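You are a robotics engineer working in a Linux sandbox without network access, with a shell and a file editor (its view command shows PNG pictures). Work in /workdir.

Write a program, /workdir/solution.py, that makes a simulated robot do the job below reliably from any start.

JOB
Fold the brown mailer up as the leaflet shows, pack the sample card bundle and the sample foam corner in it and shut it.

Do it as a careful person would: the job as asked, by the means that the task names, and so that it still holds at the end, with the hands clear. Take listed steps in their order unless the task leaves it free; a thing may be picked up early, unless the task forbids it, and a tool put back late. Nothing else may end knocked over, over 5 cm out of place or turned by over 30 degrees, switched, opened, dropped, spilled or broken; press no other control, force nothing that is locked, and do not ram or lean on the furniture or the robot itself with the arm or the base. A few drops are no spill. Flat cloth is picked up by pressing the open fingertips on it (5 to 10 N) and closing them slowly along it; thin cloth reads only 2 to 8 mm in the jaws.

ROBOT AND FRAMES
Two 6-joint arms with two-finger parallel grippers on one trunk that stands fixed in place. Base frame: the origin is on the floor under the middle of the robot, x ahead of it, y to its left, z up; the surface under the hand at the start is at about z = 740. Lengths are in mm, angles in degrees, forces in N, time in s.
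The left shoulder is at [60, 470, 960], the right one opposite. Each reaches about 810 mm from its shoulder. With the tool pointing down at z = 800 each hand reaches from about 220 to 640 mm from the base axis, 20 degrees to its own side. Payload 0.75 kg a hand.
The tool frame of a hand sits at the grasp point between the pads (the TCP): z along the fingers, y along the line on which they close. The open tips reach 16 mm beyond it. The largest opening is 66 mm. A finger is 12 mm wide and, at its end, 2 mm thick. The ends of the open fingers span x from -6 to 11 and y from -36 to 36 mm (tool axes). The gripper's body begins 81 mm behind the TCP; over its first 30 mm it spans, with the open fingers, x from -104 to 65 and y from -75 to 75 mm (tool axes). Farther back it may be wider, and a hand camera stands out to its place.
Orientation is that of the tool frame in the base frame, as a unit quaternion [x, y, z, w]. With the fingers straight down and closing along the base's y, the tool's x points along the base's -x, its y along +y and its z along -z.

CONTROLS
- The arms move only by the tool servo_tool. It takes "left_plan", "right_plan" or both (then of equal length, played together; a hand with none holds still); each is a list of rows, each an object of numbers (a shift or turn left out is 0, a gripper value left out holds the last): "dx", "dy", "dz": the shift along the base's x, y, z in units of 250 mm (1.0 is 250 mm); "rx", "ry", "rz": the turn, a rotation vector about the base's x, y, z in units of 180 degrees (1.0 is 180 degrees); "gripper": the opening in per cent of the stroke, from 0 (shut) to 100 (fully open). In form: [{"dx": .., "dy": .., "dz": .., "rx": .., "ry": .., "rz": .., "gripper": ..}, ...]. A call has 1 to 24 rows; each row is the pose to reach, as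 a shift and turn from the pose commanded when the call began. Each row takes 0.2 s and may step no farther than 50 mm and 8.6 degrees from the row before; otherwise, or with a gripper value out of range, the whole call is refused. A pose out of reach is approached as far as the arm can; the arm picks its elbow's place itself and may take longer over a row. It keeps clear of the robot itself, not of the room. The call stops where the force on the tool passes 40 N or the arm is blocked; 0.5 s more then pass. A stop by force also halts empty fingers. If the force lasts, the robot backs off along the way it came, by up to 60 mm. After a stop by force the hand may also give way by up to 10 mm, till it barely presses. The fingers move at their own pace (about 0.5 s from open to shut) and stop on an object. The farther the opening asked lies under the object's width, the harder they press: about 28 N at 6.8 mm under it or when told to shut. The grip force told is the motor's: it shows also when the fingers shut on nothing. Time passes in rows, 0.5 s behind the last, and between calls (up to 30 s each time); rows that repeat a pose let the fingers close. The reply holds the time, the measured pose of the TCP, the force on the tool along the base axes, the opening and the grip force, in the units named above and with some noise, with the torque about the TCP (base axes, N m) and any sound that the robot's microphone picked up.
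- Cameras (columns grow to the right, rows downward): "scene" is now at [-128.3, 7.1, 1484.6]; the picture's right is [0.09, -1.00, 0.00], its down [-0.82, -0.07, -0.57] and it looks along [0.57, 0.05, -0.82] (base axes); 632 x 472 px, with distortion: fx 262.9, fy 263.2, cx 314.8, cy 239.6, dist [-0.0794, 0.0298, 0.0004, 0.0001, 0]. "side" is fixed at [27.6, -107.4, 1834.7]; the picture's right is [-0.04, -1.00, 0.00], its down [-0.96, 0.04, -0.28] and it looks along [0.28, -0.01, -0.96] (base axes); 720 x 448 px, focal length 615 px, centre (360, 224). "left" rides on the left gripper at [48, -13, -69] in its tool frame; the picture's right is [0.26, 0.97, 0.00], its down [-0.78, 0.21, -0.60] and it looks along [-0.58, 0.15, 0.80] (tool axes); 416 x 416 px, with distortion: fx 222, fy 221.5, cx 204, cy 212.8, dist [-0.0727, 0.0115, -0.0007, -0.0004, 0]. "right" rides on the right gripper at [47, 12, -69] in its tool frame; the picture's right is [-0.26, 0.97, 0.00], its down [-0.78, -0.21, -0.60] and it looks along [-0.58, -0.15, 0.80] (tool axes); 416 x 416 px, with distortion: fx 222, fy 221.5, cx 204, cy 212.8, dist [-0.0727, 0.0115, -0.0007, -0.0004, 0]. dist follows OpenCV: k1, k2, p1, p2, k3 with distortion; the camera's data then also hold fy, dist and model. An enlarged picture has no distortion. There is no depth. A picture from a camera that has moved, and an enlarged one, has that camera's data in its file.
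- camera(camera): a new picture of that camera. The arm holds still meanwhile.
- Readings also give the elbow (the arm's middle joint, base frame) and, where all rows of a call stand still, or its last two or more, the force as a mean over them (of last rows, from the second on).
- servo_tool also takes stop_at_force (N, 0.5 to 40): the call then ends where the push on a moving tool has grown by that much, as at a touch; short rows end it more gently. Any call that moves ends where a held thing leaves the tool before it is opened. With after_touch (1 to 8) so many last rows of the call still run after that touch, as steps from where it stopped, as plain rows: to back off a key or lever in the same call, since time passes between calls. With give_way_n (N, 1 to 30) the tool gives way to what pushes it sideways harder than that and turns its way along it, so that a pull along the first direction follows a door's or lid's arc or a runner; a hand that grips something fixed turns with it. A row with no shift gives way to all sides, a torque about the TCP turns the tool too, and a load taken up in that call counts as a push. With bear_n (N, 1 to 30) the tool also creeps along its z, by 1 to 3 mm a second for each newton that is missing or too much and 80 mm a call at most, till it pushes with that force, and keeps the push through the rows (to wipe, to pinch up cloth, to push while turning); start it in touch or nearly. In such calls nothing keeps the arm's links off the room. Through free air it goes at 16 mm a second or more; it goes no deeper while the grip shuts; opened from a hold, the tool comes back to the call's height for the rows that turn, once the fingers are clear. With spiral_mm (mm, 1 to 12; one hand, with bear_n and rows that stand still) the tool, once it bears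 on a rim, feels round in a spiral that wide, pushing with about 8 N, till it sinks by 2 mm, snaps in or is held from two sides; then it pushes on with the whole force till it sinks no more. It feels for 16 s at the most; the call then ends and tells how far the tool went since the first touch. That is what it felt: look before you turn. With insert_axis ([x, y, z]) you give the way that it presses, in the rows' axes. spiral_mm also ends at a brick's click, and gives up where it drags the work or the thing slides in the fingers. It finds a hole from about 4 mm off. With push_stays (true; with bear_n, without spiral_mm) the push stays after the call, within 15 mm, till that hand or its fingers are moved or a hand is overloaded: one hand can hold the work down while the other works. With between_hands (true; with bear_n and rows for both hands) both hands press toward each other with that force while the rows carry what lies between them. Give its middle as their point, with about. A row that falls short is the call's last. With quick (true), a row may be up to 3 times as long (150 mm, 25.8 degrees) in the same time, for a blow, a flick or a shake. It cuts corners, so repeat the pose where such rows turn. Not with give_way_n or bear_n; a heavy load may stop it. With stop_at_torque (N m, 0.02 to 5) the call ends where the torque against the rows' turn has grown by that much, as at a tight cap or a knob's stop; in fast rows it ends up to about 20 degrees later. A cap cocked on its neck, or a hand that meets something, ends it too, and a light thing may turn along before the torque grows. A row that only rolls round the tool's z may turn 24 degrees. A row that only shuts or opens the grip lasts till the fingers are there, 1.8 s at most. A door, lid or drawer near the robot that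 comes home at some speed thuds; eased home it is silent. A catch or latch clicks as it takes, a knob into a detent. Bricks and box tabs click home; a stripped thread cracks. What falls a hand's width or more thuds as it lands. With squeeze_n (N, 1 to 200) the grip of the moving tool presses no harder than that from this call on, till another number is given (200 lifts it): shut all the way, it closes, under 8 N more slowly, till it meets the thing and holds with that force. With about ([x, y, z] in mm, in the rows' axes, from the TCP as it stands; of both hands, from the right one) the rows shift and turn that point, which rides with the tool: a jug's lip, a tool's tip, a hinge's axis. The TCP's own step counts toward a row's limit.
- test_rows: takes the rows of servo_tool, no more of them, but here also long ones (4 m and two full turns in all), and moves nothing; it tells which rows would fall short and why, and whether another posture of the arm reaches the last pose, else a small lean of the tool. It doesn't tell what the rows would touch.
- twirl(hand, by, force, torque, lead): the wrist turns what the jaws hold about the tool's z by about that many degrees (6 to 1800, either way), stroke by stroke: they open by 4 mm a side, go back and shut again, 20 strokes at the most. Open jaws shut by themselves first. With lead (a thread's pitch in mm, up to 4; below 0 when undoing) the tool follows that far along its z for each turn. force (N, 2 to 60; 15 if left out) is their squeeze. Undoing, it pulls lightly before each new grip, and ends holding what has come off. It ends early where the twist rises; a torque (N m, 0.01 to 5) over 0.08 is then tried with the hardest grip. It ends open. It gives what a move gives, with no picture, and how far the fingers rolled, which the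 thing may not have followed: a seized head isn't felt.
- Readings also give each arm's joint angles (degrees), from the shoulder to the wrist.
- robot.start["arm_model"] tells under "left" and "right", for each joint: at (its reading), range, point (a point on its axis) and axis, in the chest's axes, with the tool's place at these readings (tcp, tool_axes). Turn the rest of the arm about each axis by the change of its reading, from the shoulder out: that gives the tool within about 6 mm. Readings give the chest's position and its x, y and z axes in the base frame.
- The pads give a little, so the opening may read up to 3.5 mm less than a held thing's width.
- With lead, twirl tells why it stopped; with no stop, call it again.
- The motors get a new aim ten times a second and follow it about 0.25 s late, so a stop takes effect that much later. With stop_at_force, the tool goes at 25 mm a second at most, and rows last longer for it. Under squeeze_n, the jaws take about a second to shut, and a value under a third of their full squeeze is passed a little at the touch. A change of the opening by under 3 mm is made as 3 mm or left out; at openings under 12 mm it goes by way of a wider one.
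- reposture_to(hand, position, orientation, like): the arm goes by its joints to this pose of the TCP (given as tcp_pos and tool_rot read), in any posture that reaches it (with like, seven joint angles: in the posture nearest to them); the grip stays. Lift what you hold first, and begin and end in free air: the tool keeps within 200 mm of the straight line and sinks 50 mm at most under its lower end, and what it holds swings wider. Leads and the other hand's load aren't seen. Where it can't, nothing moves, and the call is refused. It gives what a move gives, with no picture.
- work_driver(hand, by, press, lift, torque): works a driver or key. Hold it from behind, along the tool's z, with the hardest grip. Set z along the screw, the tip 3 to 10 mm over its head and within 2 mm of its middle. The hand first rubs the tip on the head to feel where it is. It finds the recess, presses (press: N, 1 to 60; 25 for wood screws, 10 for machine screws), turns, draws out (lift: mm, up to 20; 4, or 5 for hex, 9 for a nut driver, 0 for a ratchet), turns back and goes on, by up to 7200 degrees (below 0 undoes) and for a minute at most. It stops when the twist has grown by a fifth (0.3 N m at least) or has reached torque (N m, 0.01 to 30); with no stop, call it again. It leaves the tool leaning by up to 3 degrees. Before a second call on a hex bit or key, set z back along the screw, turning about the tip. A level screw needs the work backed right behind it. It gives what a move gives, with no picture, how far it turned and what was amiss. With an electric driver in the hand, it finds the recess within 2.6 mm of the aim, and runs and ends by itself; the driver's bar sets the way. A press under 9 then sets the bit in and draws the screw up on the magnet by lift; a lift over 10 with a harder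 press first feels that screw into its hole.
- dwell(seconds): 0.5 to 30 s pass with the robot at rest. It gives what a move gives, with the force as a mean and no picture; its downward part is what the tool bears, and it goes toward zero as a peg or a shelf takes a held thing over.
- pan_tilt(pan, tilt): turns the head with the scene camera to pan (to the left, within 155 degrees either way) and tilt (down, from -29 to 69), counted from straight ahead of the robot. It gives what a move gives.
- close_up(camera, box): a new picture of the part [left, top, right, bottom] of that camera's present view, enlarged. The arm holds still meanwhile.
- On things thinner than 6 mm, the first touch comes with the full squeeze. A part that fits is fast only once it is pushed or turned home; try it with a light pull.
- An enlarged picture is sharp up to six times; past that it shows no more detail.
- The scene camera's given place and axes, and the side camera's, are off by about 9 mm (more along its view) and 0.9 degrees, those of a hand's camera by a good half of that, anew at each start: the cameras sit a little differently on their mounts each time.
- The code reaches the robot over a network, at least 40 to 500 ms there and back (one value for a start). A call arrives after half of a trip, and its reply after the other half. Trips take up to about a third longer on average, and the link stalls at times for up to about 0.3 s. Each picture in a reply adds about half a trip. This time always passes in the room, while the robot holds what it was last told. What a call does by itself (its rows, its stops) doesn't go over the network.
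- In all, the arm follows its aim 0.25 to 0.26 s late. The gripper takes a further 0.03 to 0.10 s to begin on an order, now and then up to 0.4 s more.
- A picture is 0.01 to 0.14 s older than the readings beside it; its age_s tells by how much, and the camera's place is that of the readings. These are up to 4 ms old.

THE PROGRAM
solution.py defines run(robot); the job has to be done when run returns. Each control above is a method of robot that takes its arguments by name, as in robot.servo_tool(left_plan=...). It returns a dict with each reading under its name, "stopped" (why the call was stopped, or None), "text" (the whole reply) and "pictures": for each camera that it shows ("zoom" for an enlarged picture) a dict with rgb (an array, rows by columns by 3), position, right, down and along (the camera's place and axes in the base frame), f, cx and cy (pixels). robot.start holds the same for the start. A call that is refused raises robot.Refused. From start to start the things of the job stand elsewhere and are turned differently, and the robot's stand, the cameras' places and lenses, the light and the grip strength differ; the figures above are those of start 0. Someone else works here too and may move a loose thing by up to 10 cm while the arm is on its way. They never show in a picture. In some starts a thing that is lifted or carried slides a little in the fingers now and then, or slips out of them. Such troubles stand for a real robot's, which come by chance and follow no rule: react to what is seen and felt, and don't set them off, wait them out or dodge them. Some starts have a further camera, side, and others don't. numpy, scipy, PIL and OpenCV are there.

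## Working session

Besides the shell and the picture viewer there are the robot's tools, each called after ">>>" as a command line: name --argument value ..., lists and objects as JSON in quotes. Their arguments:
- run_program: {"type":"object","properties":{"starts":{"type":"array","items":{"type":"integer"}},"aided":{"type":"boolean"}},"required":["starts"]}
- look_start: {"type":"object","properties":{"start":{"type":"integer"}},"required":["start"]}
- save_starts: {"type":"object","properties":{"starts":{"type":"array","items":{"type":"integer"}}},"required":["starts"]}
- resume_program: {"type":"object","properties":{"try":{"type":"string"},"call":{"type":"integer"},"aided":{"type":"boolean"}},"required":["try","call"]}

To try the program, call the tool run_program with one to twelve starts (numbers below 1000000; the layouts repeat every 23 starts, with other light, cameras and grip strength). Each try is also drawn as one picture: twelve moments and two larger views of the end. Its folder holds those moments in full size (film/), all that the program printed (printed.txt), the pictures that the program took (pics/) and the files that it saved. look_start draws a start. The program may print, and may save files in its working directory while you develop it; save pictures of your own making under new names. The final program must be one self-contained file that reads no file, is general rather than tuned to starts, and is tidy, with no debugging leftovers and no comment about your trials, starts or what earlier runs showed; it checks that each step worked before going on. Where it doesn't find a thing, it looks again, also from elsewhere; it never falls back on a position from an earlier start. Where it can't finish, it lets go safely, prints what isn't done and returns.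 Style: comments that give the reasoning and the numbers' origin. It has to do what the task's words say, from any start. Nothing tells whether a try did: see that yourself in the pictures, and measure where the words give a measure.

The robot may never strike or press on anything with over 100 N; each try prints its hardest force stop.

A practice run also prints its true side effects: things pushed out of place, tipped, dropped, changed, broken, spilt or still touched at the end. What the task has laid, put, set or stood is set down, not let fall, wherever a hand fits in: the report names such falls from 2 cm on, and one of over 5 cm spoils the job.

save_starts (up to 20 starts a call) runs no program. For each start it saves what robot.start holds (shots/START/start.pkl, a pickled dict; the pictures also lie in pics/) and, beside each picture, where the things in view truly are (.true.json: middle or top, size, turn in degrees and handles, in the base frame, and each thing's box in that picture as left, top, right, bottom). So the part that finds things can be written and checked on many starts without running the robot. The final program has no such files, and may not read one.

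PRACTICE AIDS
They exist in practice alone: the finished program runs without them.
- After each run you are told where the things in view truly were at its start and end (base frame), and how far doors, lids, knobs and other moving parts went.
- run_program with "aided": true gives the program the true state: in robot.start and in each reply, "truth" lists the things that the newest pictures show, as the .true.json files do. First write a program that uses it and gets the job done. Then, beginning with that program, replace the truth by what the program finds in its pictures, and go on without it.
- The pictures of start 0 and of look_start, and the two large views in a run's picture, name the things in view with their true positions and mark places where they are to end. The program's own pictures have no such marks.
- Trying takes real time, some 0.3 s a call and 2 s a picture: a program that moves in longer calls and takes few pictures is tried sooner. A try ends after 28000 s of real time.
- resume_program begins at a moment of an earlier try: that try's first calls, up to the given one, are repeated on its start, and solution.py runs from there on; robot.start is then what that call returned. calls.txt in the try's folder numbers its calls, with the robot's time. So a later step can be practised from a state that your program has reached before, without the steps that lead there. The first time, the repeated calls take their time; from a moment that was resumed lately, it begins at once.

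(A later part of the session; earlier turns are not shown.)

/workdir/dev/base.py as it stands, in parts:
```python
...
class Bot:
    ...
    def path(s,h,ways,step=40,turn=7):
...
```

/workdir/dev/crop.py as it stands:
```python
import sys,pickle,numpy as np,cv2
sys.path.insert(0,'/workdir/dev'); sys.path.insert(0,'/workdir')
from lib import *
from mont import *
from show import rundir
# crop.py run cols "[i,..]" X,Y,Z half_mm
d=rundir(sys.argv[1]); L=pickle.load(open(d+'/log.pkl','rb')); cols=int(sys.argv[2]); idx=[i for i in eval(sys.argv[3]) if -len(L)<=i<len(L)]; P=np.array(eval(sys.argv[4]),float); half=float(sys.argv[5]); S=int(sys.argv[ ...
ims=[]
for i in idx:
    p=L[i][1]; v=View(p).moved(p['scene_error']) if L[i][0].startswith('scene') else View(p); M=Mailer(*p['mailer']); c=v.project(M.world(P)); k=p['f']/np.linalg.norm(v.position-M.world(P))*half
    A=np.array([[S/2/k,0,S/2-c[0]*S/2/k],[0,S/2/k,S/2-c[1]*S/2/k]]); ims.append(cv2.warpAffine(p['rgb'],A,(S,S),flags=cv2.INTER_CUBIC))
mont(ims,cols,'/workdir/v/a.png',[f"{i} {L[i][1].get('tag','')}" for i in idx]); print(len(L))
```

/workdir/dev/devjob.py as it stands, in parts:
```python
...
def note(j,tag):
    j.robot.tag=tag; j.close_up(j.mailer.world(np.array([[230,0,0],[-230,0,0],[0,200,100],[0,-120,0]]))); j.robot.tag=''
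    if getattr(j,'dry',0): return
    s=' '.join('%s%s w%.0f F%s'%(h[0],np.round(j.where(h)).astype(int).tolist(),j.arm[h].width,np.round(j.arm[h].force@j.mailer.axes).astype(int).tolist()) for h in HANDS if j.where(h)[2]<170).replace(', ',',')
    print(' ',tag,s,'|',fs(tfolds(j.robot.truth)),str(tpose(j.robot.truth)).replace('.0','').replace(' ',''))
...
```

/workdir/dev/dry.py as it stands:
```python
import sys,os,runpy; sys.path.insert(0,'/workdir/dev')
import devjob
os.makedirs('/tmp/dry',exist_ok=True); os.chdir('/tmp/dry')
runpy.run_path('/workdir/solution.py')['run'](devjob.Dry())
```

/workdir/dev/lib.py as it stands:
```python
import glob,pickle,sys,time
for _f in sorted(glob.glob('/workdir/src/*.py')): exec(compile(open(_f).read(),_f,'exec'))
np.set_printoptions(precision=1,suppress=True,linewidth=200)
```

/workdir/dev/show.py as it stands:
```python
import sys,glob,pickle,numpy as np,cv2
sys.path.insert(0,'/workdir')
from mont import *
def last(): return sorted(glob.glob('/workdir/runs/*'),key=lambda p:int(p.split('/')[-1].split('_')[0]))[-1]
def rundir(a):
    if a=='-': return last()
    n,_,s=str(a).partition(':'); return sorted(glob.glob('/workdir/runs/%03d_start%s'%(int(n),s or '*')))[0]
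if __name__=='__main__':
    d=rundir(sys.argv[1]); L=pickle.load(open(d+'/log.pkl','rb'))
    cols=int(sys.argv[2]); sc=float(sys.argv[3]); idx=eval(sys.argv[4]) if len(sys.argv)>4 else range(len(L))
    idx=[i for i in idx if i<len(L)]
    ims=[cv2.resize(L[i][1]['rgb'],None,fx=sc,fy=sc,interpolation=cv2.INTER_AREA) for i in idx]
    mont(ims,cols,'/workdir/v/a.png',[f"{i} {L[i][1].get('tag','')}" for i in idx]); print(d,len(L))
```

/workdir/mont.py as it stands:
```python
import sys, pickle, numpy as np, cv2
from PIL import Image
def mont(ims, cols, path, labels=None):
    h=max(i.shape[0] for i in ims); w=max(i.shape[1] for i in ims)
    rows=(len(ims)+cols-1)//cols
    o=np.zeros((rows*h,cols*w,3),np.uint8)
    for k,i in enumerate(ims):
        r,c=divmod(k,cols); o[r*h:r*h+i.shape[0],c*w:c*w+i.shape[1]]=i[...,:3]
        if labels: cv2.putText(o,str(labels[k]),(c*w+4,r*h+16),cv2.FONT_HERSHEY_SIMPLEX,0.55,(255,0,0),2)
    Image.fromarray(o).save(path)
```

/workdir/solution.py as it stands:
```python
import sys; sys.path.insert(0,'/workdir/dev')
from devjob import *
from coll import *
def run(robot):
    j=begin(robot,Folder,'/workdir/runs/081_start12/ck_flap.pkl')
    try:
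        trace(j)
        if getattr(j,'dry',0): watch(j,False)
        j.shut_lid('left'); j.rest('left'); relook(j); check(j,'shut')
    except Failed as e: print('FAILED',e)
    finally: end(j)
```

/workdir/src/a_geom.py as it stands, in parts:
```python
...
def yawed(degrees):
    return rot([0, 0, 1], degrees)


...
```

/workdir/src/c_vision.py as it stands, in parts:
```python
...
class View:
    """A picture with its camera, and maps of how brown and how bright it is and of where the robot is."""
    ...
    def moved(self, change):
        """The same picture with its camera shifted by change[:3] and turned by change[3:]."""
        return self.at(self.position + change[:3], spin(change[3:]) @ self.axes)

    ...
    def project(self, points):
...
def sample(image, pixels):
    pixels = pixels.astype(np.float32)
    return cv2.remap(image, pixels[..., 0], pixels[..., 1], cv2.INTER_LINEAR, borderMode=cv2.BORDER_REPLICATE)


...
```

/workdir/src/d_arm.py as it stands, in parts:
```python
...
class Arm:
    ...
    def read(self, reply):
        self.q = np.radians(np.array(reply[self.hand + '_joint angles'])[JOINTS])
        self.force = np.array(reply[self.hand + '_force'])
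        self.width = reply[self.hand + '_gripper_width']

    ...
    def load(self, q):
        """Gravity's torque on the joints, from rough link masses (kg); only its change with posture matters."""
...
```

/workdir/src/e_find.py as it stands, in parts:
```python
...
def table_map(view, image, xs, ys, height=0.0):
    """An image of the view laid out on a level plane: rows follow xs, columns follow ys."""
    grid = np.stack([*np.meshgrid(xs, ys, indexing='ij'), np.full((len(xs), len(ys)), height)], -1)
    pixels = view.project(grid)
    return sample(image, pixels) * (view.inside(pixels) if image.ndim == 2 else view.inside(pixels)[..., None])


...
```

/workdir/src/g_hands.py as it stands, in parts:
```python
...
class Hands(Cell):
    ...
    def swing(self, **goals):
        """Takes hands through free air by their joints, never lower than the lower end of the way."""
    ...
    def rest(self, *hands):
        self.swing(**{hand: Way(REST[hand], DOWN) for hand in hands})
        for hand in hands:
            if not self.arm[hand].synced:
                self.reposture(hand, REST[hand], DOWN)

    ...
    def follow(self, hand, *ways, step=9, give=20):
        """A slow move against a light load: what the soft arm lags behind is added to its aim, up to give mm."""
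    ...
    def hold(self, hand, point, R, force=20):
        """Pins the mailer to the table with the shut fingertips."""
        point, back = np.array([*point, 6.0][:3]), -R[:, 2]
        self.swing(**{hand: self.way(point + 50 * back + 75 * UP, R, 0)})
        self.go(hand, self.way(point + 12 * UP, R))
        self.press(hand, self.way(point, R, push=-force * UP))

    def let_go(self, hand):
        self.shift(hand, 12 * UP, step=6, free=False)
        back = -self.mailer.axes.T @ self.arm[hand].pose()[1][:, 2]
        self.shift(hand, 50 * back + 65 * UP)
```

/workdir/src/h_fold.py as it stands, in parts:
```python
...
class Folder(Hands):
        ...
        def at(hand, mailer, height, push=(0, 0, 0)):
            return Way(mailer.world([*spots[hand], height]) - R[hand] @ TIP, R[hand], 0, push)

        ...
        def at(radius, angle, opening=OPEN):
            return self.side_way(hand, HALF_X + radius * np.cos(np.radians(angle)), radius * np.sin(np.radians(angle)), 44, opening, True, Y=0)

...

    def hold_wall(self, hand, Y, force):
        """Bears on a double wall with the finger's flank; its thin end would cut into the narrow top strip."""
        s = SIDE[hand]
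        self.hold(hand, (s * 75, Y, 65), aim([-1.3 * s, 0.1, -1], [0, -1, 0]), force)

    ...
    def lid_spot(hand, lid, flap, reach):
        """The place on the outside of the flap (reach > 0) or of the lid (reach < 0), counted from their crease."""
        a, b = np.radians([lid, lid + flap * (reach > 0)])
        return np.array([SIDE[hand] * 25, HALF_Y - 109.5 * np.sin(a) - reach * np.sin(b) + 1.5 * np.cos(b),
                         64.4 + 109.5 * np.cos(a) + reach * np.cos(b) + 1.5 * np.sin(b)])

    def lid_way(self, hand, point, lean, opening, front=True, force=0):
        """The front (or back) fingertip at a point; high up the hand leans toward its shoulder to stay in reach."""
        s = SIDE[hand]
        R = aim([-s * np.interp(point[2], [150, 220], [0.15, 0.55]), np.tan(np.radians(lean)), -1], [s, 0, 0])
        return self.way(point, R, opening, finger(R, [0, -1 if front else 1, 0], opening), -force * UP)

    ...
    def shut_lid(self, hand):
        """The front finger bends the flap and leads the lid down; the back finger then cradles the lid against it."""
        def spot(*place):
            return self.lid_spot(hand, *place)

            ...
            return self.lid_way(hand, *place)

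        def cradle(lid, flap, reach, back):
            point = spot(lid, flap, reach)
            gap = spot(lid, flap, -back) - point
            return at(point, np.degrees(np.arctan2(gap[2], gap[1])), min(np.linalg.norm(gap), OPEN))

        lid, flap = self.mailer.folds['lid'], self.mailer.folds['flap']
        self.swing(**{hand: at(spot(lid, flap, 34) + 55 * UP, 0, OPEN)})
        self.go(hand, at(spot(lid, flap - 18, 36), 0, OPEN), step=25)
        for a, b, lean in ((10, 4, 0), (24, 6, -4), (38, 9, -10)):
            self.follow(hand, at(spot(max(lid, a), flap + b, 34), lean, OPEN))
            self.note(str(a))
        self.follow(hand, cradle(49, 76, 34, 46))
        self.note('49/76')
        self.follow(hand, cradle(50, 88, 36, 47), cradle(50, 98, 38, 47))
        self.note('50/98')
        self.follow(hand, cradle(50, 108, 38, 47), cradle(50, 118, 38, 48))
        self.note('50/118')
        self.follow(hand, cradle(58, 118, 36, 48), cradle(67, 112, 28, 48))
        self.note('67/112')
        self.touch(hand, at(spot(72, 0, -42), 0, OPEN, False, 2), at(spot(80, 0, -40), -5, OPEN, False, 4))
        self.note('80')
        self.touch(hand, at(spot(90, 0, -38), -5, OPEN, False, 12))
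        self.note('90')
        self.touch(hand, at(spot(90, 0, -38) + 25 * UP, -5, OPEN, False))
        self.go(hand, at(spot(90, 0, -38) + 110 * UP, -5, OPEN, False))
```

>>> resume_program --try "081_start12" --call 501 --aided true

```text
start 12: the program ran to its end; ended at 1062 s after 29 calls; force stops 0; side effects: none; picture: runs/082_start12/film.png
truly, at the start (base frame, mm): brown mailer middle [387.0, 130.0, 741.0], turned -88.0 degrees; sample card bundle middle [391.0, 453.0, 748.0], turned 55.0 degrees; brown mailer inside top [391.0, 130.0, 743.0], turned -88.0 degrees; sample foam corner middle [531.0, -172.0, 748.0], turned 33.0 degrees; brown mailer right wall top middle [391.0, -30.0, 741.0], turned to 0.0 degrees (shut 90.0, open 0.0); brown mailer right inner wall middle [392.0, -64.0, 741.0], turned to 0.0 degrees (shut 90.0, open 0.0); brown mailer right outer wall middle [391.0, 5.0, 741.0], turned to -0.0 degrees (shut 90.0, open 0.0); brown mailer right front ear middle [304.0, 13.0, 741.0], turned to -0.0 degrees (shut 90.0, open 0.0); brown mailer right back ear middle [477.0, 18.0, 741.0], turned to 0.0 degrees (shut 90.0, open 0.0); brown mailer front wall middle [300.0, 128.0, 741.0], turned to 0.0 degrees (shut 90.0, open 0.0); brown mailer back wall middle [475.0, 132.0, 741.0], turned to -0.0 degrees (shut 90.0, open 0.0); brown mailer left wall top middle [383.0, 290.0, 741.0], turned to 0.0 degrees (shut 90.0, open 0.0); brown mailer left outer wall middle [384.0, 255.0, 741.0], turned to -0.0 degrees (shut 90.0, open 0.0); brown mailer left inner wall middle [382.0, 324.0, 741.0], turned to 0.0 degrees (shut 90.0, open 0.0); brown mailer left front ear middle [298.0, 243.0, 741.0], turned to -0.0 degrees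 (shut 90.0, open 0.0); brown mailer right lid wing middle [565.0, 30.0, 741.0], turned to 0.0 degrees (shut 90.0, open 0.0)
truly, at the end (base frame, mm): brown mailer middle [308.0, 27.0, 741.0], turned -101.0 degrees; sample card bundle middle [391.0, 453.0, 748.0], turned 55.0 degrees; brown mailer inside top [312.0, 27.0, 743.0], turned -101.0 degrees; sample foam corner middle [531.0, -172.0, 748.0], turned 33.0 degrees; brown mailer left wall top middle [325.0, 116.0, 804.0], turned to 93.8 degrees (shut 90.0, open 0.0); brown mailer left lid wing middle [352.0, 97.0, 858.0], turned to 103.3 degrees (shut 90.0, open 0.0); brown mailer left outer wall middle [326.0, 119.0, 773.0], turned to 89.6 degrees (shut 90.0, open 0.0); brown mailer left inner wall middle [324.0, 112.0, 773.0], turned to 85.5 degrees (shut 90.0, open 0.0); brown mailer right lid wing middle [322.0, -57.0, 858.0], turned to 93.2 degrees (shut 90.0, open 0.0); brown mailer right wall top middle [291.0, -61.0, 804.0], turned to 93.9 degrees (shut 90.0, open 0.0); brown mailer right outer wall middle [291.0, -64.0, 773.0], turned to 89.6 degrees (shut 90.0, open 0.0); brown mailer tuck flap middle [331.0, 23.0, 925.0], turned to 62.6 degrees (shut 90.0, open 0.0); brown mailer right inner wall middle [292.0, -57.0, 773.0], turned to 85.4 degrees (shut 90.0, open 0.0); brown mailer lid middle [360.0, 18.0, 859.0], turned to 2.5 degrees (shut 90.0, open 0.0); brown mailer front wall middle [253.0, 38.0, 773.0], turned to 89.6 degrees (shut 90.0, open 0.0); brown mailer back wall middle [363.0, 17.0, 773.0], turned to 90.9 degrees (shut 90.0, open 0.0)
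truly, parts that move: brown mailer right wall top turns from 90 (shut) to 0 (open) degrees: 0 at the start, 0 to 94.9 on the way, 93.9 at the end; brown mailer right inner wall turns from 90 (shut) to 0 (open) degrees: 0 at the start, 0 to 85.6 on the way, 85.4 at the end; brown mailer right outer wall turns from 90 (shut) to 0 (open) degrees: -0 at the start, -0 to 90.3 on the way, 89.6 at the end; brown mailer right front ear turns from 90 (shut) to 0 (open) degrees: -0 at the start, -0 to -0 on the way, -0 at the end; brown mailer right back ear turns from 90 (shut) to 0 (open) degrees: 0 at the start, 0 to 0 on the way, 0 at the end; brown mailer front wall turns from 90 (shut) to 0 (open) degrees: 0 at the start, 0 to 89.6 on the way, 89.6 at the end; brown mailer back wall turns from 90 (shut) to 0 (open) degrees: -0 at the start, -0 to 91.2 on the way, 90.9 at the end; brown mailer left wall top turns from 90 (shut) to 0 (open) degrees: 0 at the start, 0 to 94.9 on the way, 93.8 at the end
  10  | back=91 flap=71 front=90 li=86 lo=90 lt=94 lw=104 lid=8 ri=85 ro=90 rt=94 rw=93 [370,16,-92,0]
  24 l[-27,12,159] w66 F[0,1,2] | back=91 flap=90 front=90 li=86 lo=90 lt=94 lw=103 lid=15 ri=85 ro=90 rt=94 rw=93 [368,18,-92,0]
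  38 l[-24,-9,137] w66 F[-2,-1,2] | back=91 flap=64 front=90 li=86 lo=90 lt=94 lw=103 lid=4 ri=85 ro=90 rt=94 rw=93 [345,15,-88,0]
  49/76 l[-24,-25,112] w65 F[2,2,1] | back=91 flap=66 front=90 li=86 lo=90 lt=94 lw=103 lid=2 ri=85 ro=90 rt=94 rw=93 [324,16,-91,0]
  50/98 l[-25,-19,103] w58 F[3,3,-1] | back=91 flap=75 front=90 li=86 lo=90 lt=94 lw=103 lid=3 ri=85 ro=90 rt=94 rw=93 [318,17,-92,0]
  50/118 l[-25,-14,101] w47 F[2,2,-1] | back=91 flap=80 front=90 li=86 lo=90 lt=94 lw=103 lid=4 ri=85 ro=90 rt=94 rw=93 [323,17,-91,0]
  67/112 l[-24,-22,85] w48 F[-1,1,4] | back=91 flap=92 front=90 li=86 lo=90 lt=94 lw=103 lid=10 ri=85 ro=90 rt=94 rw=93 [319,16,-92,0]
  80 l[-23,-34,92] w66 F[-1,1,16] | back=91 flap=88 front=90 li=86 lo=90 lt=94 lw=103 ri=85 ro=90 rt=94 rw=93 [312,19,-94,0]
  90 l[-21,-31,92] w66 F[-6,2,38] | back=91 flap=88 front=90 li=86 lo=90 lt=94 lw=103 lid=5 ri=85 ro=90 rt=94 rw=93 [313,19,-94,3]
look | back=91 flap=63 front=90 li=86 lo=90 lt=94 lw=103 lid=2 ri=85 ro=90 rt=94 rw=93 [308.0, 27.0, -101.0, 0] fit 314 25 -100.7 n88 0.48
CK shut 530
```

```bash
cd /workdir; python3 - <<'E'
s=open('src/h_fold.py').read()
a=s.index("        self.swing(**{hand: at(spot(lid, flap, 34) + 55"); b=s.index("        self.note('50/118')")
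s=s[:a]+'''        self.swing(**{hand: at(spot(lid, flap, 42) + 55 * UP, -5, 54)})
        self.go(hand, at(spot(lid, flap - 15, 48), -8, 54), step=25)
        self.follow(hand, at(spot(lid + 3, 85, 40), -10, 54), at(spot(lid + 2, 104, 40), -12, 49))
        self.note('0/104')
        self.follow(hand, cradle(lid + 4, 112, 39, 30), cradle(max(lid + 4, 22), 113, 38, 33))
        self.note('22/113')
        self.follow(hand, cradle(36, 115, 38, 40), cradle(50, 118, 38, 48))
'''+s[b:]
s=s.replace('''    def hold_wall(self, hand, Y, force):''','''    def hold_edge(self, hand, Y, force):
        """Bears on a double wall's outer edge with the flank lying flat, clear of the lid and its wings."""
        s = SIDE[hand]
        self.hold(hand, (s * 89, Y, 68), aim([-2.45 * s, 0, -1], [0, -1, 0]), force)

    def hold_wall(self, hand, Y, force):''')
s=s.replace("np.array([SIDE[hand] * 25, HALF_Y","np.array([SIDE[hand] * 15, HALF_Y")
open('src/h_fold.py','w').write(s)
s=open('solution.py').read()
s=s.replace("j.shut_lid('left'); j.rest('left');","j.hold_edge('left',-10,18); j.note('held'); j.shut_lid('right'); j.rest('right'); j.note('off'); j.let_go('left'); j.rest('left');")
open('solution.py','w').write(s)
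E
python3 dev/dry.py
```

```text
FAILED the right arm does not reach [412.  -5. 906.]
```

```bash
cd /workdir; sed -i 's/np.interp(point\[2\], \[150, 220\], \[0.15, 0.55\])/np.interp(point[2], [90, 160], [0.2, 0.6])/' src/h_fold.py; python3 dev/dry.py
```

```text
(no output)
```

>>> resume_program --try "081_start12" --call 501 --aided true

```text
start 12: the program ran to its end; ended at 1083 s after 37 calls; force stops 0; side effects: none; picture: runs/083_start12/film.png
truly, at the start (base frame, mm): brown mailer middle [387.0, 130.0, 741.0], turned -88.0 degrees; sample card bundle middle [391.0, 453.0, 748.0], turned 55.0 degrees; brown mailer inside top [391.0, 130.0, 743.0], turned -88.0 degrees; sample foam corner middle [531.0, -172.0, 748.0], turned 33.0 degrees; brown mailer right wall top middle [391.0, -30.0, 741.0], turned to 0.0 degrees (shut 90.0, open 0.0); brown mailer right inner wall middle [392.0, -64.0, 741.0], turned to 0.0 degrees (shut 90.0, open 0.0); brown mailer right outer wall middle [391.0, 5.0, 741.0], turned to -0.0 degrees (shut 90.0, open 0.0); brown mailer right front ear middle [304.0, 13.0, 741.0], turned to -0.0 degrees (shut 90.0, open 0.0); brown mailer right back ear middle [477.0, 18.0, 741.0], turned to 0.0 degrees (shut 90.0, open 0.0); brown mailer front wall middle [300.0, 128.0, 741.0], turned to 0.0 degrees (shut 90.0, open 0.0); brown mailer back wall middle [475.0, 132.0, 741.0], turned to -0.0 degrees (shut 90.0, open 0.0); brown mailer left wall top middle [383.0, 290.0, 741.0], turned to 0.0 degrees (shut 90.0, open 0.0); brown mailer left outer wall middle [384.0, 255.0, 741.0], turned to -0.0 degrees (shut 90.0, open 0.0); brown mailer left inner wall middle [382.0, 324.0, 741.0], turned to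 0.0 degrees (shut 90.0, open 0.0); brown mailer left front ear middle [298.0, 243.0, 741.0], turned to -0.0 degrees (shut 90.0, open 0.0); brown mailer right lid wing middle [565.0, 30.0, 741.0], turned to 0.0 degrees (shut 90.0, open 0.0)
truly, at the end (base frame, mm): brown mailer middle [372.0, 17.0, 741.0], turned -91.0 degrees; sample card bundle middle [391.0, 453.0, 748.0], turned 55.0 degrees; brown mailer inside top [376.0, 17.0, 743.0], turned -91.0 degrees; sample foam corner middle [531.0, -172.0, 748.0], turned 33.0 degrees; brown mailer left wall top middle [374.0, 107.0, 804.0], turned to 93.9 degrees (shut 90.0, open 0.0); brown mailer left outer wall middle [374.0, 111.0, 773.0], turned to 89.6 degrees (shut 90.0, open 0.0); brown mailer left inner wall middle [374.0, 103.0, 773.0], turned to 85.5 degrees (shut 90.0, open 0.0); brown mailer left lid wing middle [374.0, 94.0, 780.0], turned to 103.2 degrees (shut 90.0, open 0.0); brown mailer right wall top middle [370.0, -73.0, 804.0], turned to 93.8 degrees (shut 90.0, open 0.0); brown mailer right outer wall middle [370.0, -76.0, 773.0], turned to 89.6 degrees (shut 90.0, open 0.0); brown mailer right inner wall middle [370.0, -69.0, 773.0], turned to 85.5 degrees (shut 90.0, open 0.0); brown mailer right lid wing middle [371.0, -64.0, 779.0], turned to 93.3 degrees (shut 90.0, open 0.0); brown mailer lid middle [372.0, 17.0, 802.0], turned to 91.2 degrees (shut 90.0, open 0.0); brown mailer front wall middle [315.0, 18.0, 773.0], turned to 89.3 degrees (shut 90.0, open 0.0); brown mailer tuck flap middle [318.0, 18.0, 772.0], turned to 88.4 degrees (shut 90.0, open 0.0); brown mailer back wall middle [428.0, 16.0, 773.0], turned to 91.1 degrees (shut 90.0, open 0.0)
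truly, parts that move: brown mailer right wall top turns from 90 (shut) to 0 (open) degrees: 0 at the start, 0 to 94 on the way, 93.8 at the end; brown mailer right inner wall turns from 90 (shut) to 0 (open) degrees: 0 at the start, 0 to 85.5 on the way, 85.5 at the end; brown mailer right outer wall turns from 90 (shut) to 0 (open) degrees: -0 at the start, -0 to 89.6 on the way, 89.6 at the end; brown mailer right front ear turns from 90 (shut) to 0 (open) degrees: -0 at the start, -0 to -0 on the way, -0 at the end; brown mailer right back ear turns from 90 (shut) to 0 (open) degrees: 0 at the start, 0 to 0 on the way, 0 at the end; brown mailer front wall turns from 90 (shut) to 0 (open) degrees: 0 at the start, 0 to 89.6 on the way, 89.3 at the end; brown mailer back wall turns from 90 (shut) to 0 (open) degrees: -0 at the start, -0 to 91.2 on the way, 91.1 at the end; brown mailer left wall top turns from 90 (shut) to 0 (open) degrees: 0 at the start, 0 to 94.3 on the way, 93.9 at the end
  held l[-89,-9,67] w0 F[2,2,20] | back=90 flap=64 front=90 li=86 lo=90 lt=94 lw=104 ri=85 ro=90 rt=94 rw=93 [370,16,-92,0]
  0/104 l[-89,-10,66] w0 F[2,2,22] r[14,35,161] w49 F[2,-3,3] | back=90 flap=107 front=90 li=86 lo=90 lt=94 lw=104 lid=5 ri=85 ro=90 rt=94 rw=93 [370,16,-92,0]
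  22/113 l[-89,-10,67] w0 F[2,3,21] r[13,5,138] w43 F[2,-3,11] | back=91 flap=115 front=90 li=85 lo=90 lt=94 lw=103 lid=21 ri=85 ro=90 rt=94 rw=93 [370,16,-92,0]
STOP 518 stopped in row 2 (right hand): the held thing left the tool; the commanded pose is now the measured one
  50/118 l[-88,-10,67] w0 F[2,1,23] r[13,-16,101] w49 F[-1,-5,8] | back=90 flap=115 front=90 li=86 lo=90 lt=94 lw=103 lid=54 ri=86 ro=90 rt=94 rw=93 [372,17,-91,0]
  67/112 l[-88,-10,67] w0 F[1,1,24] r[14,-21,83] w46 F[0,-5,11] | back=89 flap=115 front=90 li=86 lo=90 lt=94 lw=103 lid=70 ri=86 ro=90 rt=94 rw=93 [372,17,-91,0]
  80 l[-88,-10,67] w0 F[0,0,25] r[28,-29,72] w66 F[2,0,4] | back=91 flap=93 front=89 li=86 lo=90 lt=94 lw=103 lid=87 ri=86 ro=90 rt=94 rw=93 [372,17,-91,0]
  90 l[-89,-10,67] w0 F[2,1,23] r[29,-28,68] w66 F[4,-1,26] | back=91 flap=88 front=89 li=86 lo=90 lt=94 lw=103 lid=91 ri=86 ro=90 rt=94 rw=93 [372,17,-91,0]
  off l[-89,-10,67] w0 F[-1,0,24] | back=91 flap=88 front=89 li=86 lo=90 lt=94 lw=103 lid=91 ri=86 ro=90 rt=94 rw=93 [372,17,-91,0]
look | back=91 flap=88 front=89 li=86 lo=90 lt=94 lw=103 lid=91 ri=86 ro=90 rt=94 rw=93 [372.0, 17.0, -91.0, 0] fit 377 14 -91.4 n115 0.39
CK shut 538
```

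```bash
cd /workdir; python3 dev/crop.py 83 4 "[1,2,3,4,5,6,7,8]" "(0,-10,80)" 150 350
```

```text
9
```

View /workdir/v/a.png

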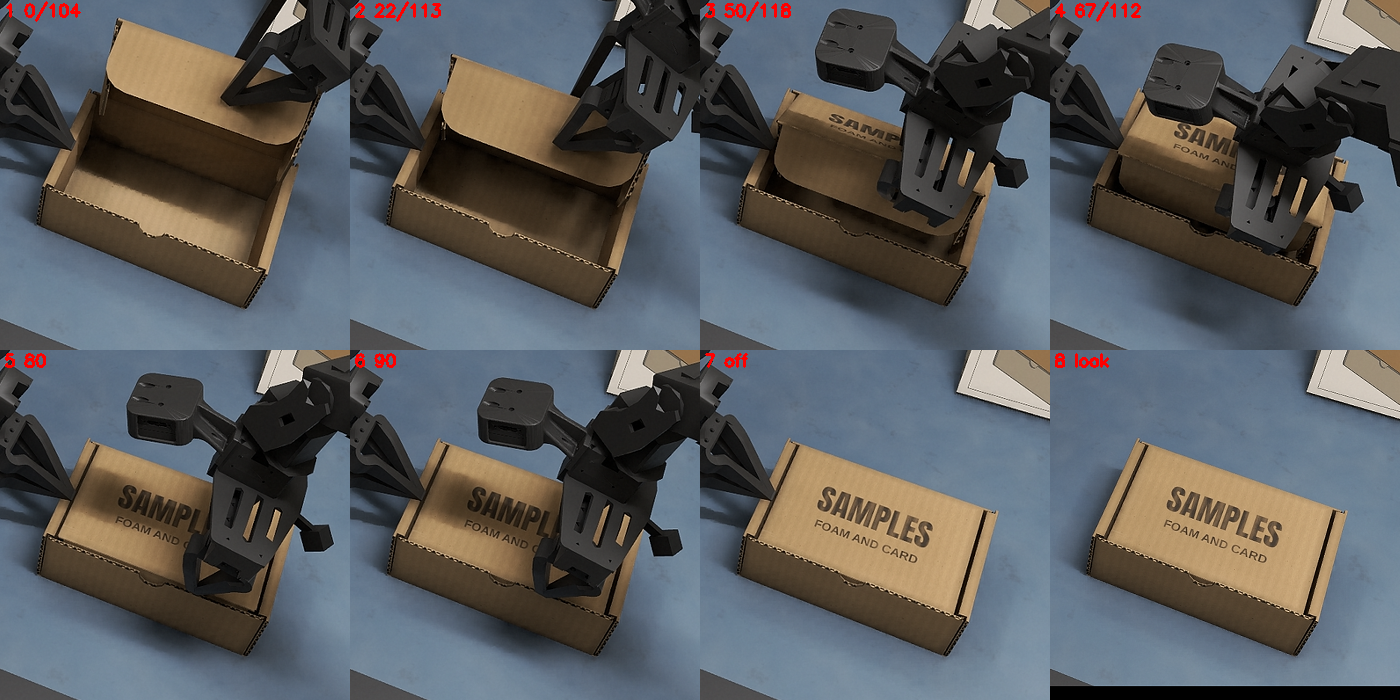

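```bash
cd /workdir; cat > dev/t21.py <<'E'
from lib import *
import sys; sys.path.insert(0,'/workdir')
from mont import *
ims=[]
xs,ys=np.arange(820,130,-3.),np.arange(680,-680,-3.)
for st in range(23):
    s=pickle.load(open('/workdir/shots/%d/start.pkl'%st,'rb')); v=View(s['pictures']['scene'])
    im=table_map(v,s['pictures']['scene']['rgb'],xs,ys).astype(np.uint8).copy()
    for x in (200,400,600): cv2.line(im,(0,int((820-x)/3)),(8,int((820-x)/3)),(255,0,0),1)
    for y in (-400,-200,0,200,400): cv2.line(im,(int((680-y)/3),220),(int((680-y)/3),230),(255,0,0),1)
    ims.append(im)
mont(ims,4,'/workdir/v/a.png',[str(i) for i in range(23)])
E
cd dev; python3 t21.py; cat lib.py; ls ../shots/3 ../shots/3/pics; cat ../shots/3/pics/*scene.true.json | head -c 1500
```

```text
import glob,pickle,sys,time
for _f in sorted(glob.glob('/workdir/src/*.py')): exec(compile(open(_f).read(),_f,'exec'))
np.set_printoptions(precision=1,suppress=True,linewidth=200)
../shots/3:
pics
start.pkl

../shots/3/pics:
000_left.json
000_left.png
000_left.true.json
000_right.json
000_right.png
000_right.true.json
000_scene.json
000_scene.png
000_scene.true.json
000_side.json
000_side.png
000_side.true.json
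{"time_s": 0.0, "things": [{"name": "brown mailer", "centre": [372.0, 7.0, 741.0], "size": [186.0, 113.0, 3.0], "yaw": -53.0, "tilt": 0, "foot_top_z": [740.0, 743.0], "box": [274, 268, 353, 330]}, {"name": "sample card bundle", "centre": [593.0, 298.0, 748.0], "size": [50.0, 90.0, 17.0], "yaw": -44.0, "tilt": 0, "foot_top_z": [740.0, 757.0], "box": [209, 224, 239, 249]}, {"name": "brown mailer inside", "top": [375.0, 9.0, 743.0], "size": [142.0, 86.0], "yaw": -53.0}, {"name": "sample foam corner", "centre": [356.0, -371.0, 748.0], "size": [70.0, 70.0, 17.0], "yaw": -116.0, "tilt": 0, "foot_top_z": [740.0, 757.0], "box": [436, 284, 466, 317]}, {"name": "brown mailer right front ear", "centre": [372.0, -137.0, 741.0], "handles": [[387.0, -150.0, 741.0]], "moves": "turns", "axis": [-0.8, -0.6, 0.0], "pivot": [356.0, -118.0, 741.0], "now": -0.0, "shut_open": [90.0, 0.0], "box": [353, 286, 377, 309]}, {"name": "brown mailer front wall", "centre": [302.0, -46.0, 741.0], "moves": "turns", "axis": [-0.6, 0.8, 0.0], "pivot": [327.0, -27.0, 741.0], "now": 0.0, "shut_open": [90.0, 0.0], "box": [299, 293, 368, 348]}, {"name": "brown mailer right outer wall", "centre": [448.0, -93.0, 741.0], "moves": "turns", "axis": [-0.8, -0.6, 0.0], "pivot": [428.0, -67.0, 741.0], "now": -0.0, "shut_open": [90.0, 0.0], "box": [328, 258, 370, 294]}, {"name": "brown mailer right wall top", "centre": [469.0, -120.0, 741.0], "moves": "turns", "axis": [-0.8, -0.6, 0.0], "pivot": [466.0, -118.0, 741.0], "now
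```

View /workdir/v/a.png

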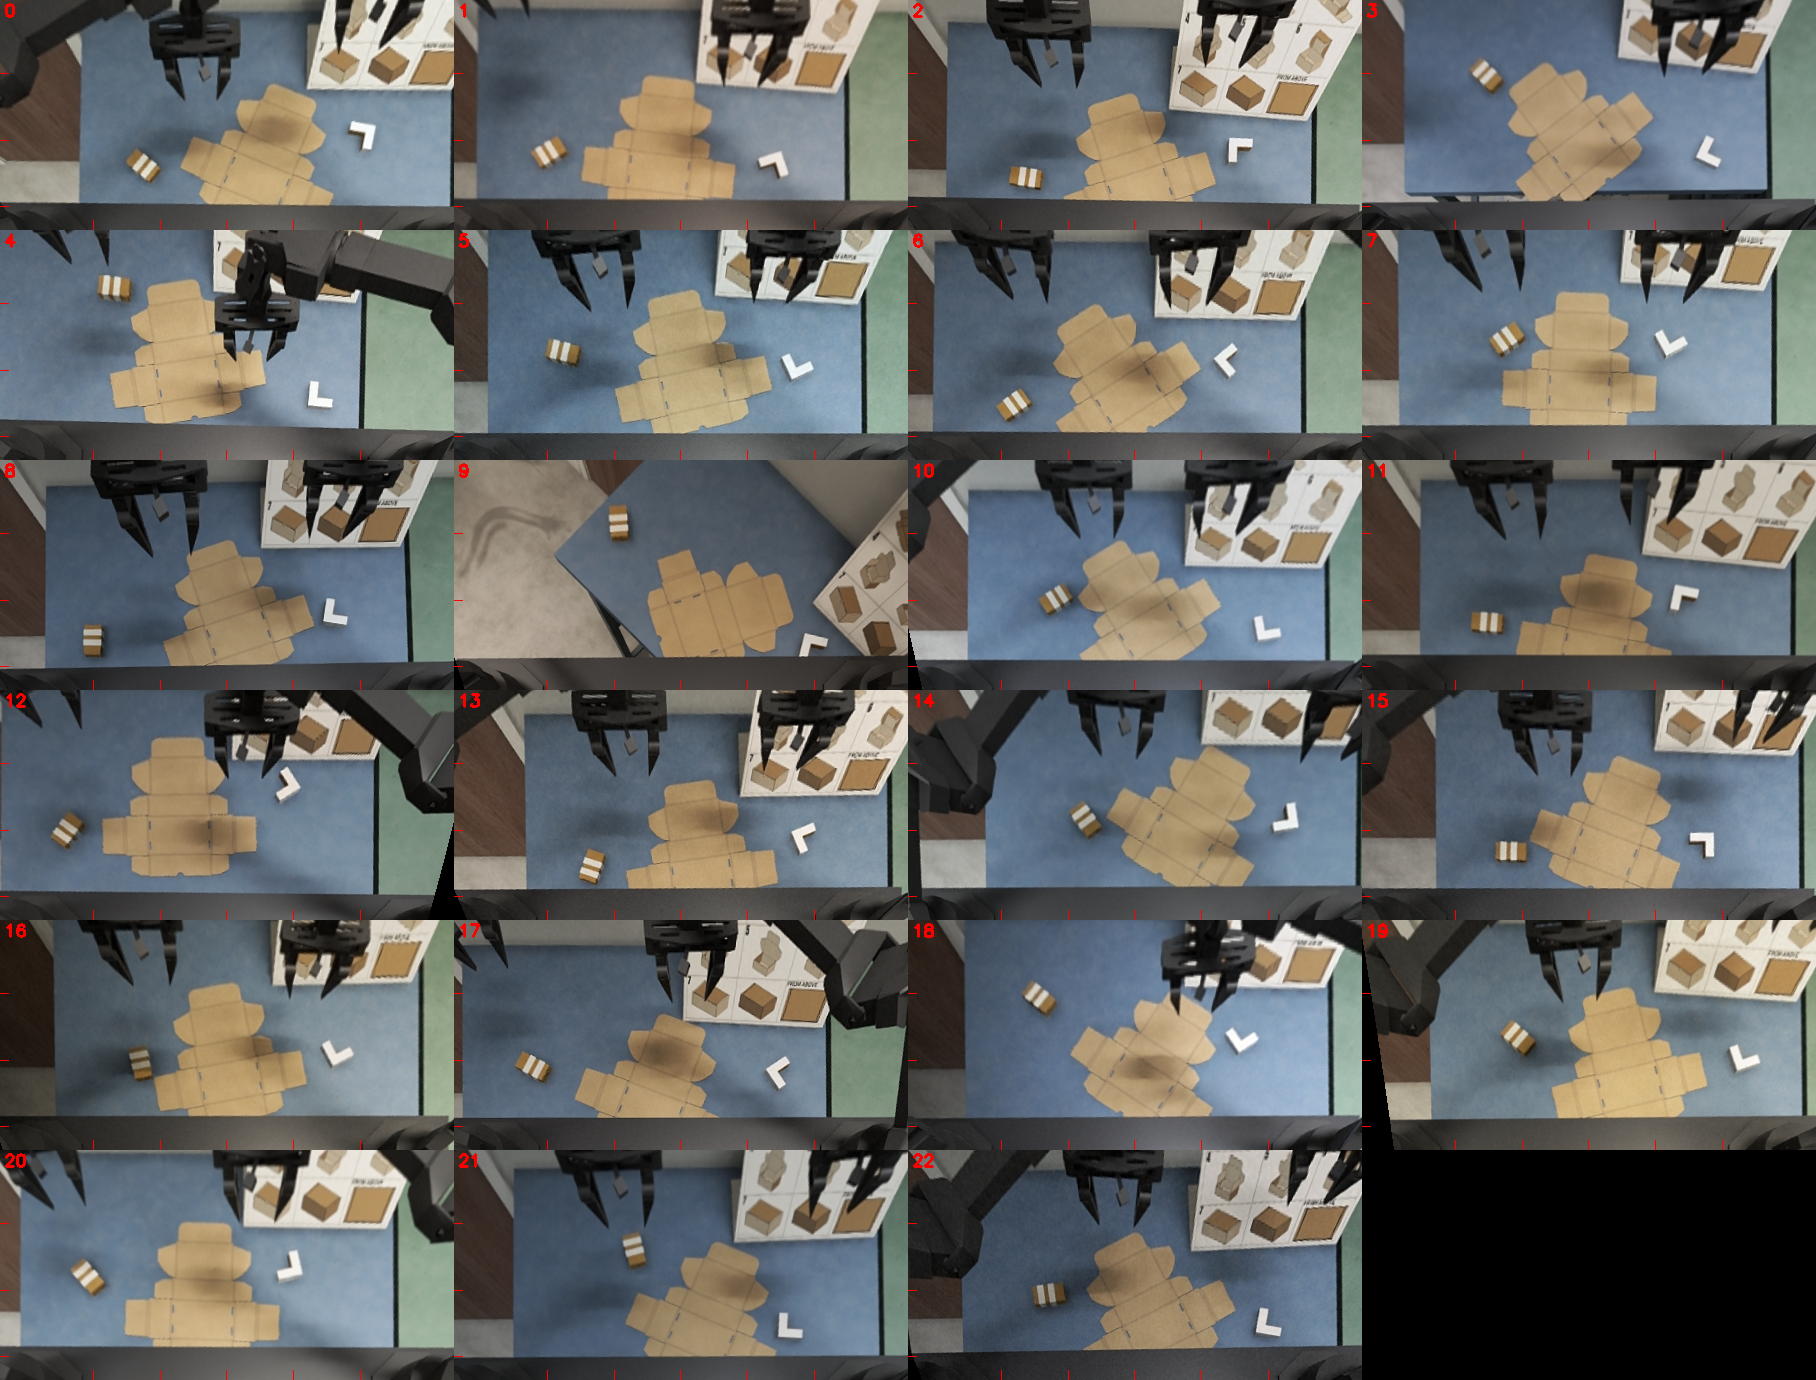

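```bash
cd /workdir; cat > dev/t22.py <<'E'
from lib import *
import sys,json; sys.path.insert(0,'/workdir')
from mont import *
ims=[]
def local(v,c,yaw,h,half=60,cell=0.5):
    g=np.arange(-half,half,cell); P=np.stack([*np.meshgrid(g,g[::-1]),np.zeros((len(g),len(g)))],-1)@yawed(yaw).T+[c[0],c[1],h]
    return v.project(P)
for st in range(23):
    s=pickle.load(open('/workdir/shots/%d/start.pkl'%st,'rb')); v=View(s['pictures']['scene'])
    T={t['name']:t for t in json.load(open('/workdir/shots/%d/pics/000_scene.true.json'%st))['things']}
    o=''
    for n in ('sample card bundle','sample foam corner'):
        if n not in T: continue
        t=T[n]; px=local(v,t['centre'],t['yaw'],17); b=sample(v.brown,px); w=sample(v.bright,px)
        o+=' %s c %s  bright %s'%(t['centre'][:2],np.round(np.percentile(b,[30,98]),2).tolist(),np.percentile(w,[30,98]).round())
        if n[7]=='f': o+=' white c %.2f'%np.median(b[w>np.percentile(w,92)])
    print(st,o)
L=pickle.load(open('/workdir/runs/077_start12/log.pkl','rb'))
for i in (3,5,10,14):
    p=L[i][1]; v=View(p).moved(p['scene_error']); ims.append(sample(p['rgb'],local(v,(536,-174),33,17,70,0.35)))
for st in range(23):
  for cam in ('side','left'):
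    s=pickle.load(open('/workdir/shots/%d/start.pkl'%st,'rb'))
    if cam not in s['pictures']: continue
    T={t['name']:t for t in json.load(open('/workdir/shots/%d/pics/000_%s.true.json'%(st,cam)))['things']}
    t=T.get('sample card bundle')
    if t and t['box'][2]-t['box'][0]>58 and len(ims)<8: ims.append(sample(s['pictures'][cam]['rgb'],local(View(s['pictures'][cam]),t['centre'],t['yaw'],17,70,0.35)))
mont(ims,4,'/workdir/v/a.png',[str(i) for i in range(23)])
E
cd dev; python3 t22.py
```

```text
0  [326.0, 258.0] c [-0.08, 0.21]  bright [287. 642.] [416.0, -374.0] c [-0.07, 0.07]  bright [435. 751.] white c -0.00
1  [355.0, 382.0] c [-0.06, 0.24]  bright [315. 632.] [315.0, -273.0] c [-0.04, 0.07]  bright [393. 694.] white c 0.02
2  [280.0, 314.0] c [-0.07, 0.24]  bright [275. 635.] [371.0, -319.0] c [-0.07, 0.08]  bright [427. 712.] white c 0.00
3  [593.0, 298.0] c [-0.1, 0.21]  bright [303. 598.] [356.0, -371.0] c [-0.09, 0.01]  bright [436. 700.] white c 0.00
4  [606.0, 333.0] c [-0.08, 0.23]  bright [302. 633.] [311.0, -274.0] c [-0.06, 0.0]  bright [486. 751.] white c 0.00
5  [448.0, 329.0] c [-0.1, 0.21]  bright [268. 621.] [416.0, -348.0] c [-0.09, -0.01]  bright [458. 732.] white c -0.01
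6  [296.0, 357.0] c [-0.08, 0.23]  bright [283. 636.] [429.0, -278.0] c [-0.08, 0.02]  bright [425. 712.] white c -0.00
7  [466.0, 232.0] c [-0.08, 0.22]  bright [321. 628.] [463.0, -242.0] c [-0.07, 0.0]  bright [437. 712.] white c 0.00
8  [301.0, 400.0] c [-0.1, 0.21]  bright [261. 526.] [372.0, -326.0] c [-0.1, -0.0]  bright [355. 659.] white c -0.00
9  [613.0, 189.0] c [-0.06, 0.24]  bright [267. 570.] [239.0, -383.0] c [-0.03, 0.1]  bright [163. 623.] white c 0.02
10  [401.0, 231.0] c [-0.11, 0.2]  bright [283. 564.] [317.0, -408.0] c [-0.1, -0.0]  bright [466. 718.] white c -0.00
11  [314.0, 298.0] c [-0.07, 0.23]  bright [236. 565.] [380.0, -276.0] c [-0.07, 0.08]  bright [323. 655.] white c 0.01
12  [391.0, 453.0] c [-0.07, 0.21]  bright [237. 547.] [531.0, -172.0] c [-0.09, 0.05]  bright [340. 673.] white c 0.03
13  [281.0, 252.0] c [-0.07, 0.24]  bright [292. 629.] [360.0, -388.0] c [-0.07, 0.04]  bright [409. 716.] white c 0.02
14  [412.0, 150.0] c [-0.1, 0.2]  bright [248. 546.] [412.0, -426.0] c [-0.1, 0.01]  bright [376. 715.] white c -0.00
15  [323.0, 226.0] c [-0.08, 0.22]  bright [248. 599.] [343.0, -340.0] c [-0.09, 0.06]  bright [385. 723.] white c 0.01
16  [371.0, 244.0] c [-0.05, 0.24]  bright [199. 399.] [410.0, -340.0] c [-0.04, 0.02]  bright [452. 699.] white c 0.02
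17  [371.0, 436.0] c [-0.08, 0.23]  bright [280. 589.] [351.0, -303.0] c [-0.07, 0.03]  bright [386. 680.] white c 0.01
18  [570.0, 274.0] c [-0.1, 0.21]  bright [285. 602.] [451.0, -327.0] c [-0.09, 0.0]  bright [481. 759.] white c 0.00
19  [450.0, 192.0] c [-0.05, 0.24]  bright [256. 624.] [393.0, -464.0] c [-0.05, 0.01]  bright [453. 737.] white c 0.01
20  [419.0, 401.0] c [-0.09, 0.22]  bright [327. 654.] [455.0, -176.0] c [-0.07, 0.02]  bright [443. 729.] white c 0.01
21  [534.0, 138.0] c [-0.1, 0.2]  bright [251. 533.] [305.0, -322.0] c [-0.1, 0.0]  bright [331. 638.] white c -0.00
22  [377.0, 243.0] c [-0.09, 0.2]  bright [186. 451.] [283.0, -391.0] c [-0.1, 0.01]  bright [320. 659.] white c 0.01Traceback (most recent call last):
  File "/workdir/dev/t22.py", line 27, in <module>
    if t and t['box'][2]-t['box'][0]>58 and len(ims)<8: ims.append(sample(s['pictures'][cam]['rgb'],local(View(s['pictures'][cam]),t['centre'],t['yaw'],17,70,0.35)))
             ~^^^^^^^
KeyError: 'box'
```

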